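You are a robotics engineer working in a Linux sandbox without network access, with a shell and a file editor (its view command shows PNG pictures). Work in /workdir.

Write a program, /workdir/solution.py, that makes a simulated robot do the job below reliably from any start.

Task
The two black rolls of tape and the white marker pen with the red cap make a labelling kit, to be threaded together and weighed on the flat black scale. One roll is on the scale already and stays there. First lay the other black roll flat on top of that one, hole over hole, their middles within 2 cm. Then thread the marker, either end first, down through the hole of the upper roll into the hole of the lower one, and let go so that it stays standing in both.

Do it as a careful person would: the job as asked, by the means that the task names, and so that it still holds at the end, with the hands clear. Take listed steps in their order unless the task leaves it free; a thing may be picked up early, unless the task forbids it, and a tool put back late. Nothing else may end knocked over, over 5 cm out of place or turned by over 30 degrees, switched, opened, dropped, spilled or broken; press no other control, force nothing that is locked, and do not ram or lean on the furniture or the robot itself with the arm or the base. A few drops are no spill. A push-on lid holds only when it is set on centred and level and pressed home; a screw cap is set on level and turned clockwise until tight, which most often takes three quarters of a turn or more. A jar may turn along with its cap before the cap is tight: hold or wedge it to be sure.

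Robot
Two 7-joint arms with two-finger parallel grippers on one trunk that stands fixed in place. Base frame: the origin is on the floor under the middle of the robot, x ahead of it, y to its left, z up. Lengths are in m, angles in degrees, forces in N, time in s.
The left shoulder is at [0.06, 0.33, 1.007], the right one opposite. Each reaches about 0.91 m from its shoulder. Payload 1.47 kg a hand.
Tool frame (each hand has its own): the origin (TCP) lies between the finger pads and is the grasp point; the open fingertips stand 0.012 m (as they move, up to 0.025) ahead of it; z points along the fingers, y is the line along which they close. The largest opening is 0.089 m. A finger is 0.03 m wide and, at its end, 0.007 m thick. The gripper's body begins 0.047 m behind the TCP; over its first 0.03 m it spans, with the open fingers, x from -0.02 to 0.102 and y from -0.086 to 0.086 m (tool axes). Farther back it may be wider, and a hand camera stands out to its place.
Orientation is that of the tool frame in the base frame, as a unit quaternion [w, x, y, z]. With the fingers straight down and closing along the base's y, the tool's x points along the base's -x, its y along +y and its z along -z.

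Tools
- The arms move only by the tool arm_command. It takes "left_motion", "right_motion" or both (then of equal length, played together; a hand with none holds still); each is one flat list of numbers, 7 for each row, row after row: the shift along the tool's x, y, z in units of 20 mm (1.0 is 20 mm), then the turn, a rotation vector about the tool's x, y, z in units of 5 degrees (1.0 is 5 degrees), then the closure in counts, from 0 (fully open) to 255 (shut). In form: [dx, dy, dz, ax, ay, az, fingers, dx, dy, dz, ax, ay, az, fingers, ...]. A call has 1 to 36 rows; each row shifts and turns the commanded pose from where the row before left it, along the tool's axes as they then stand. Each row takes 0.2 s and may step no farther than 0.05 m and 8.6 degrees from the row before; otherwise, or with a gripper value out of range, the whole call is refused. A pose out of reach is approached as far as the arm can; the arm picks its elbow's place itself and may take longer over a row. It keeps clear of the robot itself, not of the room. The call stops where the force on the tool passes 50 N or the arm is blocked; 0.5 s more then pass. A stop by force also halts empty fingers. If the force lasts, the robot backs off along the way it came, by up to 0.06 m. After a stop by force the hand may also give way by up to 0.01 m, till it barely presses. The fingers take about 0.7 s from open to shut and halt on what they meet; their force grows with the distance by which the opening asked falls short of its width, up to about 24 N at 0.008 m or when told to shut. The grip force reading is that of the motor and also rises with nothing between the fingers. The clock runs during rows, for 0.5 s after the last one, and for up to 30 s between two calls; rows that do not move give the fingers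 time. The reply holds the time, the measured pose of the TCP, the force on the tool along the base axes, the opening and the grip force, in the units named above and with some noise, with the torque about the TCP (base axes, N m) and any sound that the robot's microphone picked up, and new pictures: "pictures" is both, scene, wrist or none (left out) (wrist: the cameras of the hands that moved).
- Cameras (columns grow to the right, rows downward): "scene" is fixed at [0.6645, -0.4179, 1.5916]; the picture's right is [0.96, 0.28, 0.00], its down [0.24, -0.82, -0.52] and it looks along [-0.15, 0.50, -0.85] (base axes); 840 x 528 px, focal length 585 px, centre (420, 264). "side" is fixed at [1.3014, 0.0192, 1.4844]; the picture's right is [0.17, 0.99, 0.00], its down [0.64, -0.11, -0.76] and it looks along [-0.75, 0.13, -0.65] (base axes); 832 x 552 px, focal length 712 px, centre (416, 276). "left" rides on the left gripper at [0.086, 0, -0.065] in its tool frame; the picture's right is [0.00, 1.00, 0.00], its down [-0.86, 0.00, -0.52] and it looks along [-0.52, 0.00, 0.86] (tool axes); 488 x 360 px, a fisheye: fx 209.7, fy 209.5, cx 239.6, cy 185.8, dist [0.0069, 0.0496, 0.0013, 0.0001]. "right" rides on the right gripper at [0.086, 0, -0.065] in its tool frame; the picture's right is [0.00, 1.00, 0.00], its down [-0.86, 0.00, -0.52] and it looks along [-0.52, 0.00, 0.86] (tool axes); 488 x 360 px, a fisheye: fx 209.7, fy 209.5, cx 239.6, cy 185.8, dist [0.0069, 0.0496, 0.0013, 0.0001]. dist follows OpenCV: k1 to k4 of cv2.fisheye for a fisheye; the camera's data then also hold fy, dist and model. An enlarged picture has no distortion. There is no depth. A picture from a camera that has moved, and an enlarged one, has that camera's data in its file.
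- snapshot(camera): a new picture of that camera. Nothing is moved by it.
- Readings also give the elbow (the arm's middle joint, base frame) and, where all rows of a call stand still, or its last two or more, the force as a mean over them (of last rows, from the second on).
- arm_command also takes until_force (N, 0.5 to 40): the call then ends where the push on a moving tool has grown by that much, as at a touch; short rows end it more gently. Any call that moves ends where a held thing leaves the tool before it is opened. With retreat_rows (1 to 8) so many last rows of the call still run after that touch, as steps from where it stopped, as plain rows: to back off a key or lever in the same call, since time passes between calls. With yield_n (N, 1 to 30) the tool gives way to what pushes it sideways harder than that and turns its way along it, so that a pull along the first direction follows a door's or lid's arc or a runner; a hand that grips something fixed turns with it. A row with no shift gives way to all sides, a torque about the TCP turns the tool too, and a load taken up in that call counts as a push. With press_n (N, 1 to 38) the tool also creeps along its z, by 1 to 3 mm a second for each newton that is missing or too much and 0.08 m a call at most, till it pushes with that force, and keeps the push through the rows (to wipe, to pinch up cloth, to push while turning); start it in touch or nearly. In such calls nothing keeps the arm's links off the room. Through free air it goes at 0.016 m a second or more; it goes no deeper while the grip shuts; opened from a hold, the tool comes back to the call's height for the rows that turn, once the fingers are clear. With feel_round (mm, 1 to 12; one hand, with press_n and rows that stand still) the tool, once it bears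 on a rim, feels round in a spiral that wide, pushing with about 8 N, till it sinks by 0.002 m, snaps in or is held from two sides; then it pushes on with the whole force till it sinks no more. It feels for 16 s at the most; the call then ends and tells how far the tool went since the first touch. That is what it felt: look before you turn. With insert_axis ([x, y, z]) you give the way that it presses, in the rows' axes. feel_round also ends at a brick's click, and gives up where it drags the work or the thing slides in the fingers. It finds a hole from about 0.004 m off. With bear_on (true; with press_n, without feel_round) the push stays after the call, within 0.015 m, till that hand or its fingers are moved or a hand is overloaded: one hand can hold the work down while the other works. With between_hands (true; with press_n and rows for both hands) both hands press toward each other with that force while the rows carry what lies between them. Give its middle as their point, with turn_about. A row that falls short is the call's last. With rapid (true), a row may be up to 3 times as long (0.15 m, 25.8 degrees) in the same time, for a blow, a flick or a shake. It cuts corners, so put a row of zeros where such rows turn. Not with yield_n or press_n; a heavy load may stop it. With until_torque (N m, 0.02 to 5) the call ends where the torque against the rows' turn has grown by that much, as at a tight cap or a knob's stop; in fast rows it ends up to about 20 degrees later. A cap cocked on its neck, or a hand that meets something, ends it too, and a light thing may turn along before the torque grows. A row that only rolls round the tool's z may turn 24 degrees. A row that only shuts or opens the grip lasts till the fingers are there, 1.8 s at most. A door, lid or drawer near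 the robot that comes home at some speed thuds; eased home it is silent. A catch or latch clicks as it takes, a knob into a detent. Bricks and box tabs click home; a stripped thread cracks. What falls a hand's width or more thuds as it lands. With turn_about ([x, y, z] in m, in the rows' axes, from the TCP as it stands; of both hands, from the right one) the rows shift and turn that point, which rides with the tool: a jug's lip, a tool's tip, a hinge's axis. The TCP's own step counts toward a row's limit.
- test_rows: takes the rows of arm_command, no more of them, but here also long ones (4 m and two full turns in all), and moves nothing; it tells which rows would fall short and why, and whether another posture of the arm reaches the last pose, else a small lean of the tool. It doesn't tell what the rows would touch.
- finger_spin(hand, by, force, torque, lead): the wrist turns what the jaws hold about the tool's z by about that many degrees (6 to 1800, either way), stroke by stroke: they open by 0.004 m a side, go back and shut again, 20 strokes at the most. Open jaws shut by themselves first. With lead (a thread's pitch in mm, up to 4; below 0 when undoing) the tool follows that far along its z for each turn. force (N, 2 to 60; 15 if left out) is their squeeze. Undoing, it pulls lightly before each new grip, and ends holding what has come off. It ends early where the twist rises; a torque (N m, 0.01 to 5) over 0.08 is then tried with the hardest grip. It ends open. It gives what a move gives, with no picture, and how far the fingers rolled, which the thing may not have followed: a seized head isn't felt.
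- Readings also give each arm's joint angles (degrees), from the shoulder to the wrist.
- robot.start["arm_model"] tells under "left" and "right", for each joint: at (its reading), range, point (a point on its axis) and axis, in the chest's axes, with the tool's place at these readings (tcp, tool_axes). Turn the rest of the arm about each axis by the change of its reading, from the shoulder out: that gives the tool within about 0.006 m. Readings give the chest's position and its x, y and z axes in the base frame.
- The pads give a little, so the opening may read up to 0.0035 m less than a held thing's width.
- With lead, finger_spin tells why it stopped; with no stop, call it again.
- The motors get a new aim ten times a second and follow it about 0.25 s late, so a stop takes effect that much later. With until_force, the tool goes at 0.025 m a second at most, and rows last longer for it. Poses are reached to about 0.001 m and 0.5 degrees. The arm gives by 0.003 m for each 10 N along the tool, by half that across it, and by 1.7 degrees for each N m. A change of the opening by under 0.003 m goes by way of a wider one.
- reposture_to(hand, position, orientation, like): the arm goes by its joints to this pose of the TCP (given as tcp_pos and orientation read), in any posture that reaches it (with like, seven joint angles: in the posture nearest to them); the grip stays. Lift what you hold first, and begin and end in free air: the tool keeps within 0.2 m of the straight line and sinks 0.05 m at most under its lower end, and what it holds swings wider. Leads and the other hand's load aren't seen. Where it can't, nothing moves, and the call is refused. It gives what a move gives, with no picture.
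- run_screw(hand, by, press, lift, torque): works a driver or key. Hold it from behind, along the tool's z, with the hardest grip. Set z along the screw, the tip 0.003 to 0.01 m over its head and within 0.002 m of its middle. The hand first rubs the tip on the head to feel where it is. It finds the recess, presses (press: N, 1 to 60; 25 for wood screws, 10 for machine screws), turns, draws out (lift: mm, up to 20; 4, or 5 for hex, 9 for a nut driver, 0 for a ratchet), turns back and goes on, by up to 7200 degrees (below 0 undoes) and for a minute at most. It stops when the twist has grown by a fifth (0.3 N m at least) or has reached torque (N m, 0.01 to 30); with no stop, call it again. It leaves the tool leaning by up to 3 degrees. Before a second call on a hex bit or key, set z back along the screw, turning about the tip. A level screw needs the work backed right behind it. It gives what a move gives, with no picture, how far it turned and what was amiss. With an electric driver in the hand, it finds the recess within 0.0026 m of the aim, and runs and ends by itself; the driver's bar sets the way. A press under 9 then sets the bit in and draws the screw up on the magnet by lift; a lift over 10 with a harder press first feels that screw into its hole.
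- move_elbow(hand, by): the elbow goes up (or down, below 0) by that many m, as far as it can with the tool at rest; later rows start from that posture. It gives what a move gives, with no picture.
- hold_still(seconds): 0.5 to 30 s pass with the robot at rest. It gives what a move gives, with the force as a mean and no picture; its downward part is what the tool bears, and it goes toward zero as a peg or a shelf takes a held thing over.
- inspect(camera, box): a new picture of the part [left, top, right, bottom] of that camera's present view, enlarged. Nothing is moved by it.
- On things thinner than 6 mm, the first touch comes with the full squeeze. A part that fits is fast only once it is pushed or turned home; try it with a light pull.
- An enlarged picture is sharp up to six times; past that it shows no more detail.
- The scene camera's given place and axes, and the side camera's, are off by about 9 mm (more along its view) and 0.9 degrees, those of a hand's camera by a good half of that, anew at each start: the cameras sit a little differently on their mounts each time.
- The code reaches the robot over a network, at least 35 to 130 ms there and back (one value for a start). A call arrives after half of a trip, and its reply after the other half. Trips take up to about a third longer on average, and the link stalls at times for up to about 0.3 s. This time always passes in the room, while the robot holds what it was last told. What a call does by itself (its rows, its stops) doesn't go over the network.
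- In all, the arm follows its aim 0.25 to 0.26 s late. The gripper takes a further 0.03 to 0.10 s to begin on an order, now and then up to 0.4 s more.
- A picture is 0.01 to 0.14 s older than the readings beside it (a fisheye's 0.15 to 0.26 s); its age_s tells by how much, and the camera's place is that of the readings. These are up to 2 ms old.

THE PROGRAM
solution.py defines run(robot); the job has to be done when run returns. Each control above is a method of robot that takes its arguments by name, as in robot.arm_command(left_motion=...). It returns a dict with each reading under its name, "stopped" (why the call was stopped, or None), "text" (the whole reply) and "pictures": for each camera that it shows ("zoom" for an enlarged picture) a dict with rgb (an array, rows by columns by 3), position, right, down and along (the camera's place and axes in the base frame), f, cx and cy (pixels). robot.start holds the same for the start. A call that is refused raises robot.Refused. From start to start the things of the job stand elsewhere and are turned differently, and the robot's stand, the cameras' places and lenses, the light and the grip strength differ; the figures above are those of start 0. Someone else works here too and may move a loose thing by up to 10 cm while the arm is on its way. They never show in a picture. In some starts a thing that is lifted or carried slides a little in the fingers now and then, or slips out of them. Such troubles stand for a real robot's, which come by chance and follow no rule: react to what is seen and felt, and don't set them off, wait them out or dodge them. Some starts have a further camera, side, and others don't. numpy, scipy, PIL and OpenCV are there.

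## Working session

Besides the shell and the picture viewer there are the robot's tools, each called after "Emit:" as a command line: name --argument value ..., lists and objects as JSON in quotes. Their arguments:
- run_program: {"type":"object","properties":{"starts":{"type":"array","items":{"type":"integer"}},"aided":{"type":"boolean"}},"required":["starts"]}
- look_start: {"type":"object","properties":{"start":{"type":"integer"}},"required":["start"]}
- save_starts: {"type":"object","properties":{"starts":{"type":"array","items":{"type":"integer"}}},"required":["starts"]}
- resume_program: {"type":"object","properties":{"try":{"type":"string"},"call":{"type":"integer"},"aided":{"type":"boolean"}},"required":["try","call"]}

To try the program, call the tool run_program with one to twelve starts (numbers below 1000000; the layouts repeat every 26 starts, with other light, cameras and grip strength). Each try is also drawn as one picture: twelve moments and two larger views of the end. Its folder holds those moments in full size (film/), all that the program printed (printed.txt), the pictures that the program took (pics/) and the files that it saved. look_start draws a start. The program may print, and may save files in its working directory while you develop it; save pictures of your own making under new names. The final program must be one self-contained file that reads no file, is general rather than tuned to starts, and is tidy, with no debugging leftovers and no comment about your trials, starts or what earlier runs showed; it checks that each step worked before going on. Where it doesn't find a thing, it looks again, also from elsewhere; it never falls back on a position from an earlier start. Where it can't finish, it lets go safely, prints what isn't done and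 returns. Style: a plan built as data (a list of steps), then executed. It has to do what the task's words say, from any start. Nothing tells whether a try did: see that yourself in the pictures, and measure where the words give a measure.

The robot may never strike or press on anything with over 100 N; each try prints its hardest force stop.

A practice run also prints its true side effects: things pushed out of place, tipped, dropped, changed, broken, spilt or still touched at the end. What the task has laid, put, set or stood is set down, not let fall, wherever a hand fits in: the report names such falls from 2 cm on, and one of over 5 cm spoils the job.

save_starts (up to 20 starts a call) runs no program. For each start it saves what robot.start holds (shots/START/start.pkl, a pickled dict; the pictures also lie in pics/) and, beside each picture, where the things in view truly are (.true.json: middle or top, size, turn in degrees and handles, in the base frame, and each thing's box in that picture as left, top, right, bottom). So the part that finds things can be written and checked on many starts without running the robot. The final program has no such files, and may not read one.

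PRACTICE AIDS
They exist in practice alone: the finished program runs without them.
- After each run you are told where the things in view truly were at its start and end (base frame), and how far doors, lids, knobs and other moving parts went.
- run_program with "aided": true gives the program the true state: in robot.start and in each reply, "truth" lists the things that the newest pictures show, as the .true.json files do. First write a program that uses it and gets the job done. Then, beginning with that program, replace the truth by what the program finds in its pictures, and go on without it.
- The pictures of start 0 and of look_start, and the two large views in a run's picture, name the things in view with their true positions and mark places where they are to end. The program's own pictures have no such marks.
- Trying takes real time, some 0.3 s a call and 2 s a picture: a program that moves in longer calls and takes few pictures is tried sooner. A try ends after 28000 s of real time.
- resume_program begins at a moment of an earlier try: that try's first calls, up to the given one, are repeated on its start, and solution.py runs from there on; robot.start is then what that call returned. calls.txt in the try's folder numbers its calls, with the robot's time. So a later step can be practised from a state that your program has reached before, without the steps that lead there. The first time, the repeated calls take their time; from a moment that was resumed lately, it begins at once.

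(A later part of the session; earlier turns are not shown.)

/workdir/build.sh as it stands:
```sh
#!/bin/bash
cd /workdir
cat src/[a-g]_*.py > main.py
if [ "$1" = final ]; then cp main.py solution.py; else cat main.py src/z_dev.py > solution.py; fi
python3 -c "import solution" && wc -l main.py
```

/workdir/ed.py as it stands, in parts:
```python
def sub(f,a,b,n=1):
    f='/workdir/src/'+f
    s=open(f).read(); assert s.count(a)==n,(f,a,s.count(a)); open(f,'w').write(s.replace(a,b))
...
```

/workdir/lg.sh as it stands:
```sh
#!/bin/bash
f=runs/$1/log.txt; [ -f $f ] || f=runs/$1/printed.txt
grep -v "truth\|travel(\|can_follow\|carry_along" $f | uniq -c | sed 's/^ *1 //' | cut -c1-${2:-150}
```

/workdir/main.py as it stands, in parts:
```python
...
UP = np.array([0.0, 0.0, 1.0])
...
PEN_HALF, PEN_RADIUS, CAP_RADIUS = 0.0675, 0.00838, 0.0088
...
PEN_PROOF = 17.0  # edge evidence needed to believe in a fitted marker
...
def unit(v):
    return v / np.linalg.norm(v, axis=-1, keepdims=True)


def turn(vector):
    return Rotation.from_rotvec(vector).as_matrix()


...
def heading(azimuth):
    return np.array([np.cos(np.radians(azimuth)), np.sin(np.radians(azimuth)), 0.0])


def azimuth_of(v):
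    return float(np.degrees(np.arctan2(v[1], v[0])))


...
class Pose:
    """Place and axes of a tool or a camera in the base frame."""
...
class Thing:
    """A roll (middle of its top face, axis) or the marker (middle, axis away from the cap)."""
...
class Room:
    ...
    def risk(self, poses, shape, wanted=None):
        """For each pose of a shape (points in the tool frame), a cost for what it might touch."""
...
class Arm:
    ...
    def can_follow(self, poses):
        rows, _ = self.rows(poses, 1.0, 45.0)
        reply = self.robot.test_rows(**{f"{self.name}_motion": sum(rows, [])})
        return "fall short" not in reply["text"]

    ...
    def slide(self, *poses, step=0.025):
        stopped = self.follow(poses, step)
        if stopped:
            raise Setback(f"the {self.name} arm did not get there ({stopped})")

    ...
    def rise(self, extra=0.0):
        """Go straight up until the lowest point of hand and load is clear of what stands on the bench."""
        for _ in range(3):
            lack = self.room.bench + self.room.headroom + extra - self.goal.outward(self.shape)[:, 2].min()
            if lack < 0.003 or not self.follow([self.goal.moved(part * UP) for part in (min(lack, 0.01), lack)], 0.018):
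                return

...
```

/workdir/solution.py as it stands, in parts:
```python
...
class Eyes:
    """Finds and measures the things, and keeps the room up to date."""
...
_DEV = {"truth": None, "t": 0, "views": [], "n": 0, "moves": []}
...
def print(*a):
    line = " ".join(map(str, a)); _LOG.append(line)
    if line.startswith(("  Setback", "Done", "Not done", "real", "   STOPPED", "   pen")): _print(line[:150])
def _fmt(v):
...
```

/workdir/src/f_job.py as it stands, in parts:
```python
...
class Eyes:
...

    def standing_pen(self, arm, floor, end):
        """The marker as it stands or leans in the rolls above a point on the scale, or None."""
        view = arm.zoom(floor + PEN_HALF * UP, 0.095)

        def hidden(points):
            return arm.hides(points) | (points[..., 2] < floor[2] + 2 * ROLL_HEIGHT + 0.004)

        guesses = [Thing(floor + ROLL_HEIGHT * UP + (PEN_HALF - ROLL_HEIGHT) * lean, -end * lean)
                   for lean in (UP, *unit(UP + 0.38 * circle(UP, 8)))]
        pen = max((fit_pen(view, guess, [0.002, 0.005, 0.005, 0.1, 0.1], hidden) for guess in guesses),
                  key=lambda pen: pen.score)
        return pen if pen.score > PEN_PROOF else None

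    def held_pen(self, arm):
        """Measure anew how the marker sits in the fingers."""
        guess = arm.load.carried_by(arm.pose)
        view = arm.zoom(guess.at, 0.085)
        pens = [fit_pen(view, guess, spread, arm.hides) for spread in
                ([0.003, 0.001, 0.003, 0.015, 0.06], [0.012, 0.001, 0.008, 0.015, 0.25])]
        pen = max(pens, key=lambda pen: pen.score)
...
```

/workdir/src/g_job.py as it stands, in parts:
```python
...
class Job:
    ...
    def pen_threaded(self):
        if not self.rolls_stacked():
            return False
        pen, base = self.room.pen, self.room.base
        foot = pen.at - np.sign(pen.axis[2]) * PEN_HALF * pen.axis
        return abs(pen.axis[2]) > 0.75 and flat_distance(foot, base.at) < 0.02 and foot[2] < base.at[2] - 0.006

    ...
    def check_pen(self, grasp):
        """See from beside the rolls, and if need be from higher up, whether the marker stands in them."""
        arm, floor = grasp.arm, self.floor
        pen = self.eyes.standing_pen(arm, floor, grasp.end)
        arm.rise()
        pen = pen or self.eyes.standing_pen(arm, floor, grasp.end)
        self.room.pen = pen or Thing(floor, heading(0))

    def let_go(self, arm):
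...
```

```bash
cd /workdir && cat ed.py && python3 - <<'E'
from ed import *
sub('f_job.py','''                  key=lambda pen: pen.score)
        return pen if pen.score > PEN_PROOF else None
''','''                  key=lambda pen: pen.score)
        if pen.score < PEN_PROOF:
            return None
        # One picture tells little of the range, so that is taken from the holes.
        ahead = heading(azimuth_of(floor - view.pose.at))
        rays = pen.at + np.outer([-PEN_HALF, PEN_HALF], pen.axis) - view.pose.at
        ends = view.pose.at + rays * ((floor - view.pose.at) @ ahead / (rays @ ahead))[:, None]
        return Thing(ends.mean(axis=0), unit(ends[1] - ends[0]), pen.score)
''')
sub('g_job.py','''        """See from beside the rolls, and if need be from higher up, whether the marker stands in them."""
        arm, floor = grasp.arm, self.floor
        pen = self.eyes.standing_pen(arm, floor, grasp.end)
        arm.rise()
        pen = pen or self.eyes.standing_pen(arm, floor, grasp.end)
        self.room.pen = pen or Thing(floor, heading(0))
''','''        """See whether the marker stands in the rolls; if not, it is to be sought around them."""
        room, arm, floor = self.room, grasp.arm, self.floor
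        fallen = room.pen = Thing(floor, heading(0))
        for _ in self.eyes.viewpoints(arm, floor):
            room.pen = self.eyes.standing_pen(arm, floor, grasp.end) or fallen
            if self.pen_threaded():
                break
            room.pen = fallen
        arm.rise()
''')
sub('f_job.py','''    def standing_pen(self''','''    def viewpoints(self, arm, point):
        """Stops for a camera that faces a point: where it is, higher up, and around to either side."""
        yield
        arm.rise()
        yield
        risen = arm.goal
        for spin in (turn(np.radians(angle) * UP) for angle in (25, -25)):
            pose = Pose(point + spin @ (risen.at - point), spin @ risen.axes)
            if self.room.risk([pose], arm.shape)[0] < 1 and arm.can_follow([risen, pose]):
                arm.slide(risen, pose)
                yield

    def standing_pen(self''')
E
./build.sh; grep -n "left_tcp_pos" -r shots/3/start.pkl | head -1; ./lg.sh 015_start55 200 | sed -n 1,60p
```

```text
def sub(f,a,b,n=1):
    f='/workdir/src/'+f
    s=open(f).read(); assert s.count(a)==n,(f,a,s.count(a)); open(f,'w').write(s.replace(a,b))
def block(f,start,end,new):
    f='/workdir/src/'+f
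    s=open(f).read(); assert s.count(start)==1,(start,s.count(start)); i=s.index(start); j=s.index(end,i+1) if end else len(s)
    open(f,'w').write(s[:i]+new+s[j:])
1652 main.py
Step: find the two rolls and the marker
Step: measure the roll on the scale
   [ 22.3] solve_mount() -> [[0.0022, 0.0021, 0.0051, 0.0034, -0.0106, 0.0084],[0.7175, -0.264, 0.7575],0.0002]
   [ 22.3] calibrate() -> [0.7175, -0.264, 0.7575]
Step: lay the loose roll on it, hole over hole
   [ 22.3] best_grasp() -> G(left az-20 t47 o0.076 h0.0020 e0 off0.000 relay=True)
   [ 45.4] solve_mount() -> [[-0.0009, 0.0046, -0.0028, 0.0061, -0.0038, -0.0036],[0.8628, 0.0339, 0.7372],0.0002]
   [ 45.4] calibrate() -> [0.8628, 0.0339, 0.7372]
   [ 50.6] study() -> T([0.8628, 0.034, 0.7388] ax[0.0, 0.0, 1.0] s1.00)
   [ 50.6] best_grasp() -> G(left az-40 t47 o0.069 h0.0060 e0 off0.000 relay=True)
   [ 56.5] roll_near() -> T([0.8627, 0.0336, 0.7373] ax[0.0, 0.0, 1.0] s1.00)
   [ 56.5] second_look() -> T([0.8627, 0.0336, 0.7373] ax[0.0, 0.0, 1.0] s1.00)
   [ 61.0] lower() -> False left q[9, 83, 25, 43, 6, 15, -43] w0.0689 z0.7494
   [ 73.7] lower() -> True left q[-17, 55, 40, 118, 1, -22, -47] w0.0612 z0.7502
Step: lay the loose roll on it, hole over hole
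   [ 79.1] best_grasp() -> G(right az4 t15 o0.076 h0.0020 e0 off0.000 relay=False)
   [ 92.7] study() -> T([0.6602, 0.0797, 0.7431] ax[0.0, 0.0, 1.0] s1.00)
   [ 92.7] best_grasp() -> G(right az34 t15 o0.076 h0.0020 e0 off0.000 relay=False)
   [101.1] roll_near() -> T([0.6599, 0.0797, 0.7395] ax[0.0, 0.0, 1.0] s1.00)
   [101.1] second_look() -> T([0.6599, 0.0797, 0.7395] ax[0.0, 0.0, 1.0] s1.00)
   [105.6] lower() -> False right q[48, 59, -20, 72, 27, 38, -14] w0.0759 z0.7474
   [109.8] held_roll() -> T([0.6605, 0.0791, 0.7643] ax[-0.001, 0.003, 1.0] s1.00)
   [118.2] base_near() -> T([0.7175, -0.2638, 0.7575] ax[0.0, 0.0, 1.0] s1.00)
   [121.9] held_roll() -> T([0.7192, -0.2642, 0.7908] ax[0.002, 0.001, 1.0] s1.00)
   [127.0] lower() -> True right q[19, 44, -20, 90, 36, 42, -66] w0.0613 z0.7844
   [128.1] held_roll() -> T([0.7169, -0.2635, 0.7768] ax[0.001, 0.0, 1.0] s1.00)
   [133.5] roll_near() -> T([0.7168, -0.2635, 0.7766] ax[0.0, 0.0, 1.0] s1.00)
Step: thread the marker through both rolls
   [133.5] best_grasp() -> G(right az68 t45 o0.042 h0.0015 e-1 off0.009 relay=False)
   [140.9] study() -> T([0.6029, -0.0796, 0.7293] ax[-0.377, -0.926, 0.0] s47.53)
   [140.9] best_grasp() -> G(right az68 t45 o0.042 h0.0015 e-1 off0.009 relay=False)
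   [151.3] second_look() -> None
  Setback: the pen has been moved
Step: thread the marker through both rolls
   [153.4] best_grasp() -> G(right az68 t45 o0.042 h0.0015 e-1 off0.009 relay=False)
   [166.7] study() -> T([0.5983, -0.0068, 0.7293] ax[-0.265, -0.964, 0.0] s47.71)
   [166.7] best_grasp() -> G(right az75 t35 o0.042 h0.0015 e-1 off0.009 relay=False)
   [176.0] second_look() -> T([0.5978, -0.0069, 0.7293] ax[-0.253, -0.967, 0.0] s46.05)
   [181.8] lower() -> False right q[31, 39, -5, 106, 72, 30, -110] w0.0425 z0.7504
   [189.1] held_pen() -> T([0.6913, -0.0046, 0.8593] ax[-0.25, -0.968, 0.003] s36.96)
   [195.6] held_pen() -> T([0.7182, -0.2645, 0.8899] ax[0.002, -0.004, 1.0] s40.18)
   [195.6] roll_near() -> T([0.7172, -0.2636, 0.7766] ax[0.0, 0.0, 1.0] s1.00)
   [198.8] aim_pen() -> None
   [204.9] lower() -> True right q[44, 60, -32, 72, -30, 65, -66] w0.0171 z0.8164
   [213.0] standing_pen() -> T([0.7208, -0.2699, 0.8073] ax[-0.067, 0.222, 0.973] s19.97)
   pen T([0.7208, -0.2699, 0.8073] ax[-0.067, 0.222, 0.973] s19.97) lean 13
Step: thread the marker through both rolls
   [219.9] best_grasp() -> G(right az-73 t53 o0.042 h0.0015 e-1 off0.009 relay=False)
   [259.9] study RAISED Setback('the pen is nowhere to be seen')
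  Setback: the pen is nowhere to be seen
Step: thread the marker through both rolls
   [259.9] best_grasp() -> G(right az-73 t53 o0.042 h0.0015 e-1 off0.009 relay=False)
   [297.2] study RAISED Setback('the pen is nowhere to be seen')
  Setback: the pen is nowhere to be seen
Step: thread the marker through both rolls
   [297.2] best_grasp() -> G(right az-73 t53 o0.042 h0.0015 e-1 off0.009 relay=False)
   [337.7] study RAISED Setback('the pen is nowhere to be seen')
  Setback: the pen is nowhere to be seen
Step: thread the marker through both rolls
   [337.7] best_grasp() -> G(right az-73 t53 o0.042 h0.0015 e-1 off0.009 relay=False)grep: shots/3/start.pkl: binary file matches
```

```bash
cd /workdir && ./build.sh && cat >> solution.py <<'E'
_sp = Eyes.standing_pen
def _standing(self, arm, floor, end):
    r = _sp(self, arm, floor, end); _DEV["sp"] = _DEV.get("sp", 0) + 1
    print("   pen view", _DEV["sp"], _fmt(r), "" if r is None else np.round(1e3 * (r.at - np.sign(r.axis[2]) * PEN_HALF * r.axis - floor)))
    return r if _DEV["sp"] > 3 else None
Eyes.standing_pen = _standing
_search = Eyes.search
def _s2(self, kind):
    if _DEV.get("sp"): raise SystemExit
    return _search(self, kind)
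Eyes.search = _s2
E
```

```text
1652 main.py
```

Emit:
run_program --starts '[55,54,14,61]'

```text
start 55: the program ran to its end; ended at 228 s after 138 calls; force stops 0; side effects: none; picture: runs/016_start55/film.png
truly, at the start (base frame, m): insulating tape middle [0.862, 0.034, 0.729], turned 87.0 degrees; insulating tape middle [0.718, -0.264, 0.747], turned -90.0 degrees; marker pen middle [0.604, -0.08, 0.729], turned 69.0 degrees; kitchen scale tare button middle [0.614, -0.319, 0.739], slid to -0.0 (shut 0.0, open 0.002); kitchen scale middle [0.7, -0.264, 0.729], turned -90.0 degrees; paint brush middle [0.585, 0.78, 0.728], turned -86.0 degrees
truly, at the end (base frame, m): insulating tape middle [0.718, -0.264, 0.766], turned 96.0 degrees; insulating tape middle [0.718, -0.264, 0.747], turned -90.0 degrees; marker pen middle [0.721, -0.261, 0.805], turned -78.0 degrees; kitchen scale middle [0.7, -0.264, 0.729], turned -90.0 degrees; kitchen scale tare button middle [0.614, -0.319, 0.739], slid to -0.0 (shut 0.0, open 0.002); number five board carrier middle [0.865, -0.064, 0.733], turned 0.0 degrees; right cylinder cable middle [1.032, -0.291, 0.851]; right amplifier lead middle [1.036, -0.157, 0.814]; right switch lead middle [1.024, -0.333, 0.853]; right fibre loop middle [1.04, -0.39, 0.829]
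truly, parts that move: kitchen scale tare button slides from 0 (shut) to 2 (open) mm: -0 at the start, -0 to -0 on the way, -0 at the end; right near clamp jaw slides from 0 (shut) to 60 (open) mm: 0.3 at the start, 0.3 to 0.3 on the way, 0.3 at the end; green start button slides from 0 (shut) to 5 (open) mm: -0 at the start, -0 to -0 on the way, -0 at the end; station selector turns from 0 (shut) to 120 (open) degrees: 60 at the start, 60 to 60 on the way, 60 at the end; black stop button slides from 0 (shut) to 5 (open) mm: -0 at the start, -0 to -0 on the way, -0 at the end; speed dial turns from 0 (shut) to 120 (open) degrees: 60 at the start, 60 to 60 on the way, 60 at the end; direction switch turns from 0 (shut) to 90 (open) degrees: 90 at the start, 90 to 90 on the way, 90 at the end; red emergency stop slides from 0 (shut) to 8 (open) mm: 0 at the start, 0 to 0 on the way, 0 at the end
   pen view 1 T([0.72, -0.2632, 0.8069] ax[-0.001, -0.0, 1.0] s20.25) [3. 1. 1.]
   pen view 2 T([0.7199, -0.2633, 0.8048] ax[0.001, 0.0, 1.0] s19.32) [ 2.  1. -1.]
   pen view 3 T([0.72, -0.2618, 0.8052] ax[0.0, 0.0, 1.0] s27.55) [ 2.  2. -1.]
   pen T([0.7176, -0.2639, 0.7382] ax[1.0, 0.0, 0.0] s0.00) lean 90
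real 330 s, cpu 65 s, calls 138

start 54: the program ran to its end; ended at 269 s after 155 calls; force stops 0; side effects: none; picture: runs/016_start54/film.png
truly, at the start (base frame, m): insulating tape middle [0.685, 0.181, 0.729], turned 121.0 degrees; insulating tape middle [0.668, -0.345, 0.747], turned -90.0 degrees; marker pen middle [0.517, -0.122, 0.729], turned 115.0 degrees; paint brush middle [0.535, 0.78, 0.728], turned -86.0 degrees; main switch middle [0.8, 0.565, 0.784], turned to 90.0 degrees (shut 0.0, open 90.0); direction switch middle [0.8, 0.495, 0.784], turned to 90.0 degrees (shut 0.0, open 90.0); right clamp valve middle [0.8, 0.695, 0.784], turned to 0.0 degrees (shut 0.0, open 90.0); speed dial middle [0.8, 0.425, 0.784], turned to 60.0 degrees (shut 0.0, open 120.0); kitchen scale tare button middle [0.564, -0.4, 0.739], slid to -0.0 (shut 0.0, open 0.002); left clamp valve middle [0.8, 0.795, 0.784], turned to 0.0 degrees (shut 0.0, open 90.0); station selector middle [0.8, 0.355, 0.784], turned to 60.0 degrees (shut 0.0, open 120.0); kitchen scale middle [0.65, -0.345, 0.729], turned -90.0 degrees; blue spot switch middle [0.895, 0.565, 0.784], turned to 90.0 degrees (shut 0.0, open 90.0); circuit board without a buzzer middle [0.67, 0.89, 0.726], turned -10.0 degrees
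truly, at the end (base frame, m): insulating tape middle [0.599, -0.299, 0.766], turned 98.0 degrees; insulating tape middle [0.598, -0.299, 0.747], turned -90.0 degrees; marker pen middle [0.597, -0.299, 0.805], turned -93.0 degrees; kitchen scale middle [0.65, -0.345, 0.729], turned -90.0 degrees; kitchen scale tare button middle [0.564, -0.4, 0.739], slid to -0.0 (shut 0.0, open 0.002); number five board carrier middle [0.815, -0.145, 0.733], turned 0.0 degrees; right switch lead middle [0.974, -0.333, 0.853]; right cylinder cable middle [0.982, -0.291, 0.851]; right fibre loop middle [0.99, -0.39, 0.829]; right amplifier lead middle [0.986, -0.157, 0.814]
truly, parts that move: main switch turns from 0 (shut) to 90 (open) degrees: 90 at the start, 90 to 90 on the way, 90 at the end; direction switch turns from 0 (shut) to 90 (open) degrees: 90 at the start, 90 to 90 on the way, 90 at the end; right clamp valve turns from 0 (shut) to 90 (open) degrees: 0 at the start, 0 to 0 on the way, 0 at the end; speed dial turns from 0 (shut) to 120 (open) degrees: 60 at the start, 60 to 60 on the way, 60 at the end; kitchen scale tare button slides from 0 (shut) to 2 (open) mm: -0 at the start, -0 to -0 on the way, -0 at the end; left clamp valve turns from 0 (shut) to 90 (open) degrees: 0 at the start, 0 to 0 on the way, 0 at the end; station selector turns from 0 (shut) to 120 (open) degrees: 60 at the start, 60 to 60 on the way, 60 at the end; blue spot switch turns from 0 (shut) to 90 (open) degrees: 90 at the start, 90 to 90 on the way, 90 at the end
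  Setback: a roll is not where it was
   STOPPED call 53 stopped in row 23 (right hand): the held thing left the tool; the commanded pose is now the measured one
  Setback: it slipped out of the fingers
   pen view 1 T([0.5982, -0.2996, 0.8046] ax[-0.001, 0.0, -1.0] s25.11) [ 0. -0. -1.]
   pen view 2 T([0.5983, -0.2996, 0.8053] ax[-0.0, 0.0, -1.0] s35.65) [ 0. -0.  0.]
   pen view 3 T([0.5982, -0.2995, 0.8048] ax[-0.001, -0.0, -1.0] s31.68) [ 0.  0. -0.]
   pen T([0.5979, -0.2996, 0.7377] ax[1.0, 0.0, 0.0] s0.00) lean 90
real 380 s, cpu 77 s, calls 155

start 14: the program ran to its end; ended at 156 s after 91 calls; force stops 0; side effects: none; picture: runs/016_start14/film.png
truly, at the start (base frame, m): insulating tape middle [0.52, 0.056, 0.729], turned 120.0 degrees; insulating tape middle [0.668, -0.238, 0.747], turned -90.0 degrees; marker pen middle [0.674, -0.003, 0.729], turned -1.0 degrees; kitchen scale tare button middle [0.564, -0.293, 0.739], slid to -0.0 (shut 0.0, open 0.002); kitchen scale middle [0.65, -0.238, 0.729], turned -90.0 degrees
truly, at the end (base frame, m): insulating tape middle [0.669, -0.239, 0.766], turned 118.0 degrees; insulating tape middle [0.668, -0.238, 0.747], turned -90.0 degrees; marker pen middle [0.67, -0.237, 0.805], turned -75.0 degrees; kitchen scale middle [0.65, -0.238, 0.729], turned -90.0 degrees; kitchen scale tare button middle [0.564, -0.293, 0.739], slid to -0.0 (shut 0.0, open 0.002); number five board carrier middle [0.815, -0.038, 0.733], turned 0.0 degrees; right amplifier lead middle [0.986, -0.157, 0.814]; right cylinder cable middle [0.982, -0.291, 0.851]; right switch lead middle [0.974, -0.333, 0.853]; paint brush middle [0.535, 0.78, 0.728], turned -86.0 degrees; left second amplifier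 lead middle [0.991, 0.033, 0.846]
truly, parts that move: kitchen scale tare button slides from 0 (shut) to 2 (open) mm: -0 at the start, -0 to -0 on the way, -0 at the end; right near clamp jaw slides from 0 (shut) to 60 (open) mm: 0.3 at the start, 0.3 to 0.3 on the way, 0.3 at the end; black stop button slides from 0 (shut) to 5 (open) mm: -0 at the start, -0 to -0 on the way, -0 at the end; green start button slides from 0 (shut) to 5 (open) mm: -0 at the start, -0 to -0 on the way, -0 at the end; station selector turns from 0 (shut) to 120 (open) degrees: 60 at the start, 60 to 60 on the way, 60 at the end; red emergency stop slides from 0 (shut) to 8 (open) mm: 0 at the start, 0 to 0 on the way, 0 at the end; left near clamp jaw slides from 0 (shut) to 60 (open) mm: 0.3 at the start, 0.3 to 0.3 on the way, 0.3 at the end
   pen view 1 T([0.6692, -0.2388, 0.8077] ax[-0.004, -0.001, 1.0] s22.22) [1. 0. 2.]
   pen view 2 T([0.6692, -0.2388, 0.8065] ax[-0.005, -0.002, 1.0] s20.33) [1. 0. 1.]
   pen view 3 T([0.6697, -0.2379, 0.8067] ax[-0.002, -0.002, 1.0] s28.37) [1. 1. 1.]
   pen T([0.6685, -0.239, 0.738] ax[1.0, 0.0, 0.0] s0.00) lean 90
real 255 s, cpu 54 s, calls 91

start 61: the program ran to its end; ended at 198 s after 118 calls; force stops 0; side effects: none; picture: runs/016_start61/film.png
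truly, at the start (base frame, m): insulating tape middle [0.534, 0.034, 0.729], turned -80.0 degrees; insulating tape middle [0.664, -0.15, 0.747], turned -90.0 degrees; marker pen middle [0.548, 0.132, 0.729], turned -2.0 degrees; kitchen scale tare button middle [0.56, -0.205, 0.739], slid to -0.0 (shut 0.0, open 0.002); kitchen scale middle [0.646, -0.15, 0.729], turned -90.0 degrees; black stop button middle [0.75, 0.23, 0.779], slid to -0.0 (shut 0.0, open 0.005); green start button middle [0.75, 0.29, 0.779], slid to -0.0 (shut 0.0, open 0.005)
truly, at the end (base frame, m): insulating tape middle [0.604, -0.126, 0.766], turned -97.0 degrees; insulating tape middle [0.604, -0.127, 0.747], turned -90.0 degrees; marker pen middle [0.603, -0.128, 0.805], turned 96.0 degrees; kitchen scale tare button middle [0.56, -0.205, 0.739], slid to -0.0 (shut 0.0, open 0.002); paint brush middle [0.485, 0.78, 0.728], turned -86.0 degrees
truly, parts that move: kitchen scale tare button slides from 0 (shut) to 2 (open) mm: -0 at the start, -0 to -0 on the way, -0 at the end; black stop button slides from 0 (shut) to 5 (open) mm: -0 at the start, -0 to -0 on the way, -0 at the end; green start button slides from 0 (shut) to 5 (open) mm: -0 at the start, -0 to -0 on the way, -0 at the end; red emergency stop slides from 0 (shut) to 8 (open) mm: 0 at the start, 0 to 0 on the way, 0 at the end; station selector turns from 0 (shut) to 120 (open) degrees: 60 at the start, 60 to 60 on the way, 60 at the end; speed dial turns from 0 (shut) to 120 (open) degrees: 60 at the start, 60 to 60 on the way, 60 at the end; direction switch turns from 0 (shut) to 90 (open) degrees: 90 at the start, 90 to 90 on the way, 90 at the end
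  Setback: a roll is not where it was
   pen view 1 T([0.6032, -0.1268, 0.8073] ax[0.001, 0.0, 1.0] s24.75) [-1. -0.  1.]
   pen view 2 T([0.6033, -0.1268, 0.8064] ax[-0.0, -0.0, 1.0] s21.49) [-1. -0.  1.]
   pen view 3 T([0.6032, -0.1271, 0.8064] ax[-0.003, -0.002, 1.0] s22.76) [-0. -0.  1.]
   pen view 4 T([0.6037, -0.1267, 0.8063] ax[0.0, -0.0, 1.0] s23.20) [-0.  0.  0.]
   pen T([0.6037, -0.1267, 0.8063] ax[0.0, -0.0, 1.0] s23.20) lean 0
Done: the marker stands in both rolls on the scale.
real 300 s, cpu 63 s, calls 118
```

```bash
cd /workdir && ./build.sh final && cmp main.py solution.py && awk 'length>120' solution.py | wc -l; grep -n -i -E "debug|trial|start [0-9]|TODO|open\(|pickle|truth|print\(" solution.py; python3 -m pyflakes solution.py 2>&1 | head; cat src/b_vision.py; grep -n "#" solution.py
```

```text
1652 main.py
0
275:        trials = best + random.normal(size=(count, len(best))) @ spread
276:        trials[0] = best
277:        rates = rate(trials)
278:        top = trials[np.argsort(-rates)[:count // 12]]
299:        def poses(trials):
300:            return (middle + trials[:, :1] * way + trials[:, 1:2] * side,
301:                    unit(way + trials[:, 2:] * side))
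303:        best, score = climb(lambda trials: pen_likeness(view, *poses(trials)), [0.004, 0.003, 0.06], 4, 150)
390:    def poses(trials):
391:        return guess.at + trials[:, :3] @ frame, unit(guess.axis + trials[:, 3:] @ frame[1:])
397:        def rate(trials):
398:            points, outward, red = pen_edges(view, *poses(trials))
402:            return evidence.sum(axis=1) - 0.15 * np.sum((trials / spread) ** 2, axis=1)
1632:    print(f"Step: {step.name}")
1638:            print(f"  Setback: {trouble}")
1650:        print("Not done: " + "; ".join(step.name for step in PLAN if not step.done(job)))
1652:        print("Done: the marker stands in both rolls on the scale.")
python3.13: No module named pyflakes

# ---------------------------------------------------------------------------- pictures

class View:
    """A picture with its camera; mount is the measured error of the camera's given pose."""

    def __init__(self, picture, mount=np.zeros(6)):
        self.picture = picture
        axes = np.column_stack([picture["right"], picture["down"], picture["along"]])
        axes = Rotation.from_matrix(axes).as_matrix()
        self.pose = Pose(np.array(picture["position"]) + axes @ mount[:3], axes @ turn(mount[3:]))
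        self.rgb = np.asarray(picture["rgb"], np.float32)

    def project(self, points):
        lens, local = self.picture, self.pose.inward(points)
        off_axis = np.hypot(local[..., 0], local[..., 1]) + 1e-9
        angle = np.arctan2(off_axis, local[..., 2])
        if lens.get("model") == "fisheye":
            radius = angle * (1 + sum(k * angle ** (2 * n + 2) for n, k in enumerate(lens["dist"])))
        else:
            radius = np.tan(np.minimum(angle, 1.5))
        spread = local[..., :2] * (radius / off_axis)[..., None]
        return spread * [lens["f"], lens.get("fy", lens["f"])] + [lens["cx"], lens["cy"]]

    def shows(self, points):
        pixels = self.project(points)
        return np.all((pixels > 1) & (pixels < np.array(self.rgb.shape[1::-1]) - 2), axis=-1)

    def sample(self, points, image=None):
        """The image's values where a two-dimensional array of points shows."""
        pixels = np.clip(self.project(points), -9, 9999).astype(np.float32)
        return cv2.remap(self.rgb if image is None else image, pixels, None, cv2.INTER_LINEAR)

    def pixel_size(self, point):
        return np.linalg.norm(point - self.pose.at) / self.picture["f"]


def level_grid(height, xs, ys):
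    return np.stack(np.broadcast_arrays(xs[:, None], ys[None, :], height), axis=-1)


def lightness(rgb):
    return np.log(rgb.mean(axis=-1) + 12)


def redness(rgb):
    return (rgb[..., 0] - rgb[..., 1:].max(axis=-1)) / (rgb[..., 0] + 25)


def warmth(rgb):
    return (rgb[..., 0] - rgb[..., 2]) / (rgb[..., 0] + rgb[..., 2] + 30)


def peaks(values, floor, count, window=15):
    """Row and column of the highest local maxima."""
    found = np.argwhere((values >= cv2.dilate(values, np.ones((window, window)))) & (values > floor))
    return found[np.argsort(-values[found[:, 0], found[:, 1]])[:count]]


def distinct(things, apart):
    """The best of each cluster of finds, best first."""
    kept = []
    for thing in sorted(things, key=lambda t: -t.score):
        if all(np.linalg.norm(thing.at - other.at) > apart for other in kept):
            kept.append(thing)
    return kept


def find_rolls(view, grid, axis=UP):
    """Rolls whose top face lies about in the grid's plane: a tan ring within a dark one."""
    cell = np.linalg.norm(grid[0, 1] - grid[0, 0])
    half = int(0.028 / cell)
    radius = np.hypot(*np.mgrid[-half:half + 1, -half:half + 1]) * cell
    core = (np.abs(radius - 0.0188) < 0.0022).astype(np.float32)
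    tape = (np.abs(radius - 0.0258) < 0.0025).astype(np.float32)
    top = view.sample(grid)
    match = cv2.filter2D(lightness(top) + 2 * warmth(top), -1, core / core.sum() - tape / tape.sum())
    spokes = circle(axis, 24)[:, None] * np.linspace(0.016, 0.028, 13)[None, :, None]
    rolls = []
    for row, column in peaks(match, 0.2, 30):
        points = grid[row, column] + spokes
        rgb = view.sample(points)
        light, warm = lightness(rgb), warmth(rgb)
        contrast = light[:, :6].max(axis=1) - light[:, 8:].mean(axis=1)
        tan = np.quantile(warm[:, 1:5].mean(axis=1), 0.25) - max(np.median(warm[:, 8:]), -0.08)
        mottle = np.median(np.abs(light[:, 9:12] - np.roll(light[:, 9:12], 1, axis=0)))
        if (view.shows(points).mean() > 0.9 and tan > 0.035 and mottle < 0.12
                and np.median(redness(rgb[:, 1:5])) < 0.25 and np.quantile(contrast, 0.2) > 0.25):
            rolls.append(Thing(grid[row, column], axis, float(np.quantile(contrast, 0.2))))
    return distinct(rolls, 0.03)


def pen_points(view, middles, axes, stations, sideways):
    """Points of many marker poses: so far along the axis, so many radii across the line of sight."""
    centres = middles[:, None] + axes[:, None] * stations[None, :, None]
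    side = unit(np.cross(axes, view.pose.at - middles))[:, None]
    front = np.cross(side, axes[:, None])
    bulge = np.sqrt(np.maximum(0, 1 - sideways ** 2))
    return centres + PEN_RADIUS * (side * sideways[None, :, None] + front * bulge[None, :, None])


def pen_likeness(view, middles, axes):
    """How well each pose shows a red cap, a pale barrel and a red plug, with no red around."""
    cap, barrel = np.linspace(-0.062, -0.025, 6), np.linspace(-0.011, 0.053, 8)

    def colours(stations, sideways):
        along, side = (part.ravel() for part in np.meshgrid(stations, sideways))
        return view.sample(pen_points(view, middles, axes, along, side))

    def red(rgb):
        return np.clip(redness(rgb) / 0.4, 0, 1).mean(axis=1)

    cap_rgb, barrel_rgb = colours(cap, [-0.55, 0, 0.55]), colours(barrel, [-0.5, 0, 0.5])
    pale = lightness(barrel_rgb).mean(axis=1)
    beside = np.maximum(*(lightness(colours(barrel, [side])).mean(axis=1) for side in (-1.8, 1.8)))
    return (red(cap_rgb) - red(barrel_rgb) - red(colours(cap, [-1.9, 1.9]))
            - red(colours([-0.077, 0.079], [0.0])) + 0.7 * red(colours([0.0645], [-0.4, 0, 0.4]))
            + np.clip(2 * (pale - beside), -0.5, 0.4)
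            + np.clip(pale - lightness(cap_rgb).mean(axis=1) - 0.5, -0.5, 0))


def climb(rate, spread, rounds=7, count=500):
    """The parameters that rate highest, by a random search that narrows round by round."""
    random = np.random.default_rng(0)
    best, spread = np.zeros(len(spread)), np.diag(spread)
    for _ in range(rounds):
        trials = best + random.normal(size=(count, len(best))) @ spread
        trials[0] = best
        rates = rate(trials)
        top = trials[np.argsort(-rates)[:count // 12]]
        best = top[0]
        spread = np.linalg.cholesky(np.cov(top.T) + 0.1 * spread.T @ spread).T
    return best, float(rates.max())


def find_pens(view, grid):
    """Markers that lie about in the grid's plane, sought around the patches of red."""
    cell = np.linalg.norm(grid[0, 1] - grid[0, 0])
    red = cv2.GaussianBlur(np.clip(redness(view.sample(grid)), 0, 0.45), None, 0.008 / cell)
    ways = np.array([heading(azimuth) for azimuth in range(0, 360, 5)] * 3)
    reaches = np.repeat([0.036, 0.043, 0.05], len(ways) // 3)[:, None]
    pens = []
    for row, column in peaks(red, 0.13, 14):
        middles = grid[row, column] + reaches * ways
        rates = pen_likeness(view, middles, ways)
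        if rates.max() < 0.6:
            continue
        middle, way = middles[rates.argmax()], ways[rates.argmax()]
        side = np.cross(UP, way)

        def poses(trials):
            return (middle + trials[:, :1] * way + trials[:, 1:2] * side,
                    unit(way + trials[:, 2:] * side))

        best, score = climb(lambda trials: pen_likeness(view, *poses(trials)), [0.004, 0.003, 0.06], 4, 150)
        if score > 1.4:
            pens.append(Thing(*(part[0] for part in poses(best[None])), score))
    return distinct(pens, 0.05)

20:# The things (m).
23:CAP_EDGE, BAND_EDGE, PLUG_EDGE = -0.0206, -0.0178, 0.0597  # from the middle, away from the cap
25:BENCH_GUESS = 0.72  # only serves the first look, which measures the height
27:# The hand, in its tool frame (m).
32:TRAVEL_HEIGHT, OVER_PEN_HEIGHT = 0.11, 0.18  # above the bench, before and after the marker stands
33:SHOULDER_ROOM = 0.42  # until the bench has been seen, the hands go no farther out to the right than this
34:EDGE_MARGIN = 0.14  # a load is carried this far inside the bench's front edge where possible
35:FOLDED_ELBOW = np.radians(141)  # bent more than this, the arm is too near itself to change its posture
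36:PEN_PROOF = 17.0  # edge evidence needed to believe in a fitted marker
37:RELAY_COST = 5.0  # above this cost of delivery, a thing is first set down within better reach
60:# ---------------------------------------------------------------------------- geometry
150:# ---------------------------------------------------------------------------- pictures
350:    # The core looks the same with its axis mirrored about the line of sight; the roll's rim does not.
400:            white = np.maximum(change[..., 1], -0.7 * change[..., 1])  # in shade it is darker than a pale wall
448:# ---------------------------------------------------------------------------- free space
595:# ---------------------------------------------------------------------------- arms
911:# ---------------------------------------------------------------------------- grasps
921:    end: float = 0.0  # marker only: +1 if the plug will point down, -1 if the cap will
922:    offset: float = 0.0  # marker only: from its middle toward the end that will point up
923:    relay: bool = False  # this arm cannot deliver it, and will set it down within better reach
966:# ---------------------------------------------------------------------------- looking
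1187:        # One picture tells little of the range, so that is taken from the holes.
1205:# ---------------------------------------------------------------------------- the job
1217:    # What is known to be done.
1242:    # The steps.
1284:    # Choosing a grasp.
1351:    # Taking a thing.
1421:    # Putting a thing down.
```

```bash
cd /workdir && sed -i 's/\btrials\b/samples/g' src/b_vision.py src/c_fit.py && ./build.sh final && awk 'length>120' solution.py | wc -l; grep -n "samples" solution.py; md5sum solution.py
```

```text
1652 main.py
0
275:        samples = best + random.normal(size=(count, len(best))) @ spread
276:        samples[0] = best
277:        rates = rate(samples)
278:        top = samples[np.argsort(-rates)[:count // 12]]
299:        def poses(samples):
300:            return (middle + samples[:, :1] * way + samples[:, 1:2] * side,
301:                    unit(way + samples[:, 2:] * side))
303:        best, score = climb(lambda samples: pen_likeness(view, *poses(samples)), [0.004, 0.003, 0.06], 4, 150)
390:    def poses(samples):
391:        return guess.at + samples[:, :3] @ frame, unit(guess.axis + samples[:, 3:] @ frame[1:])
397:        def rate(samples):
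398:            points, outward, red = pen_edges(view, *poses(samples))
402:            return evidence.sum(axis=1) - 0.15 * np.sum((samples / spread) ** 2, axis=1)
cc4dcd611ccc36b11fe35971f221cf80  solution.py
```

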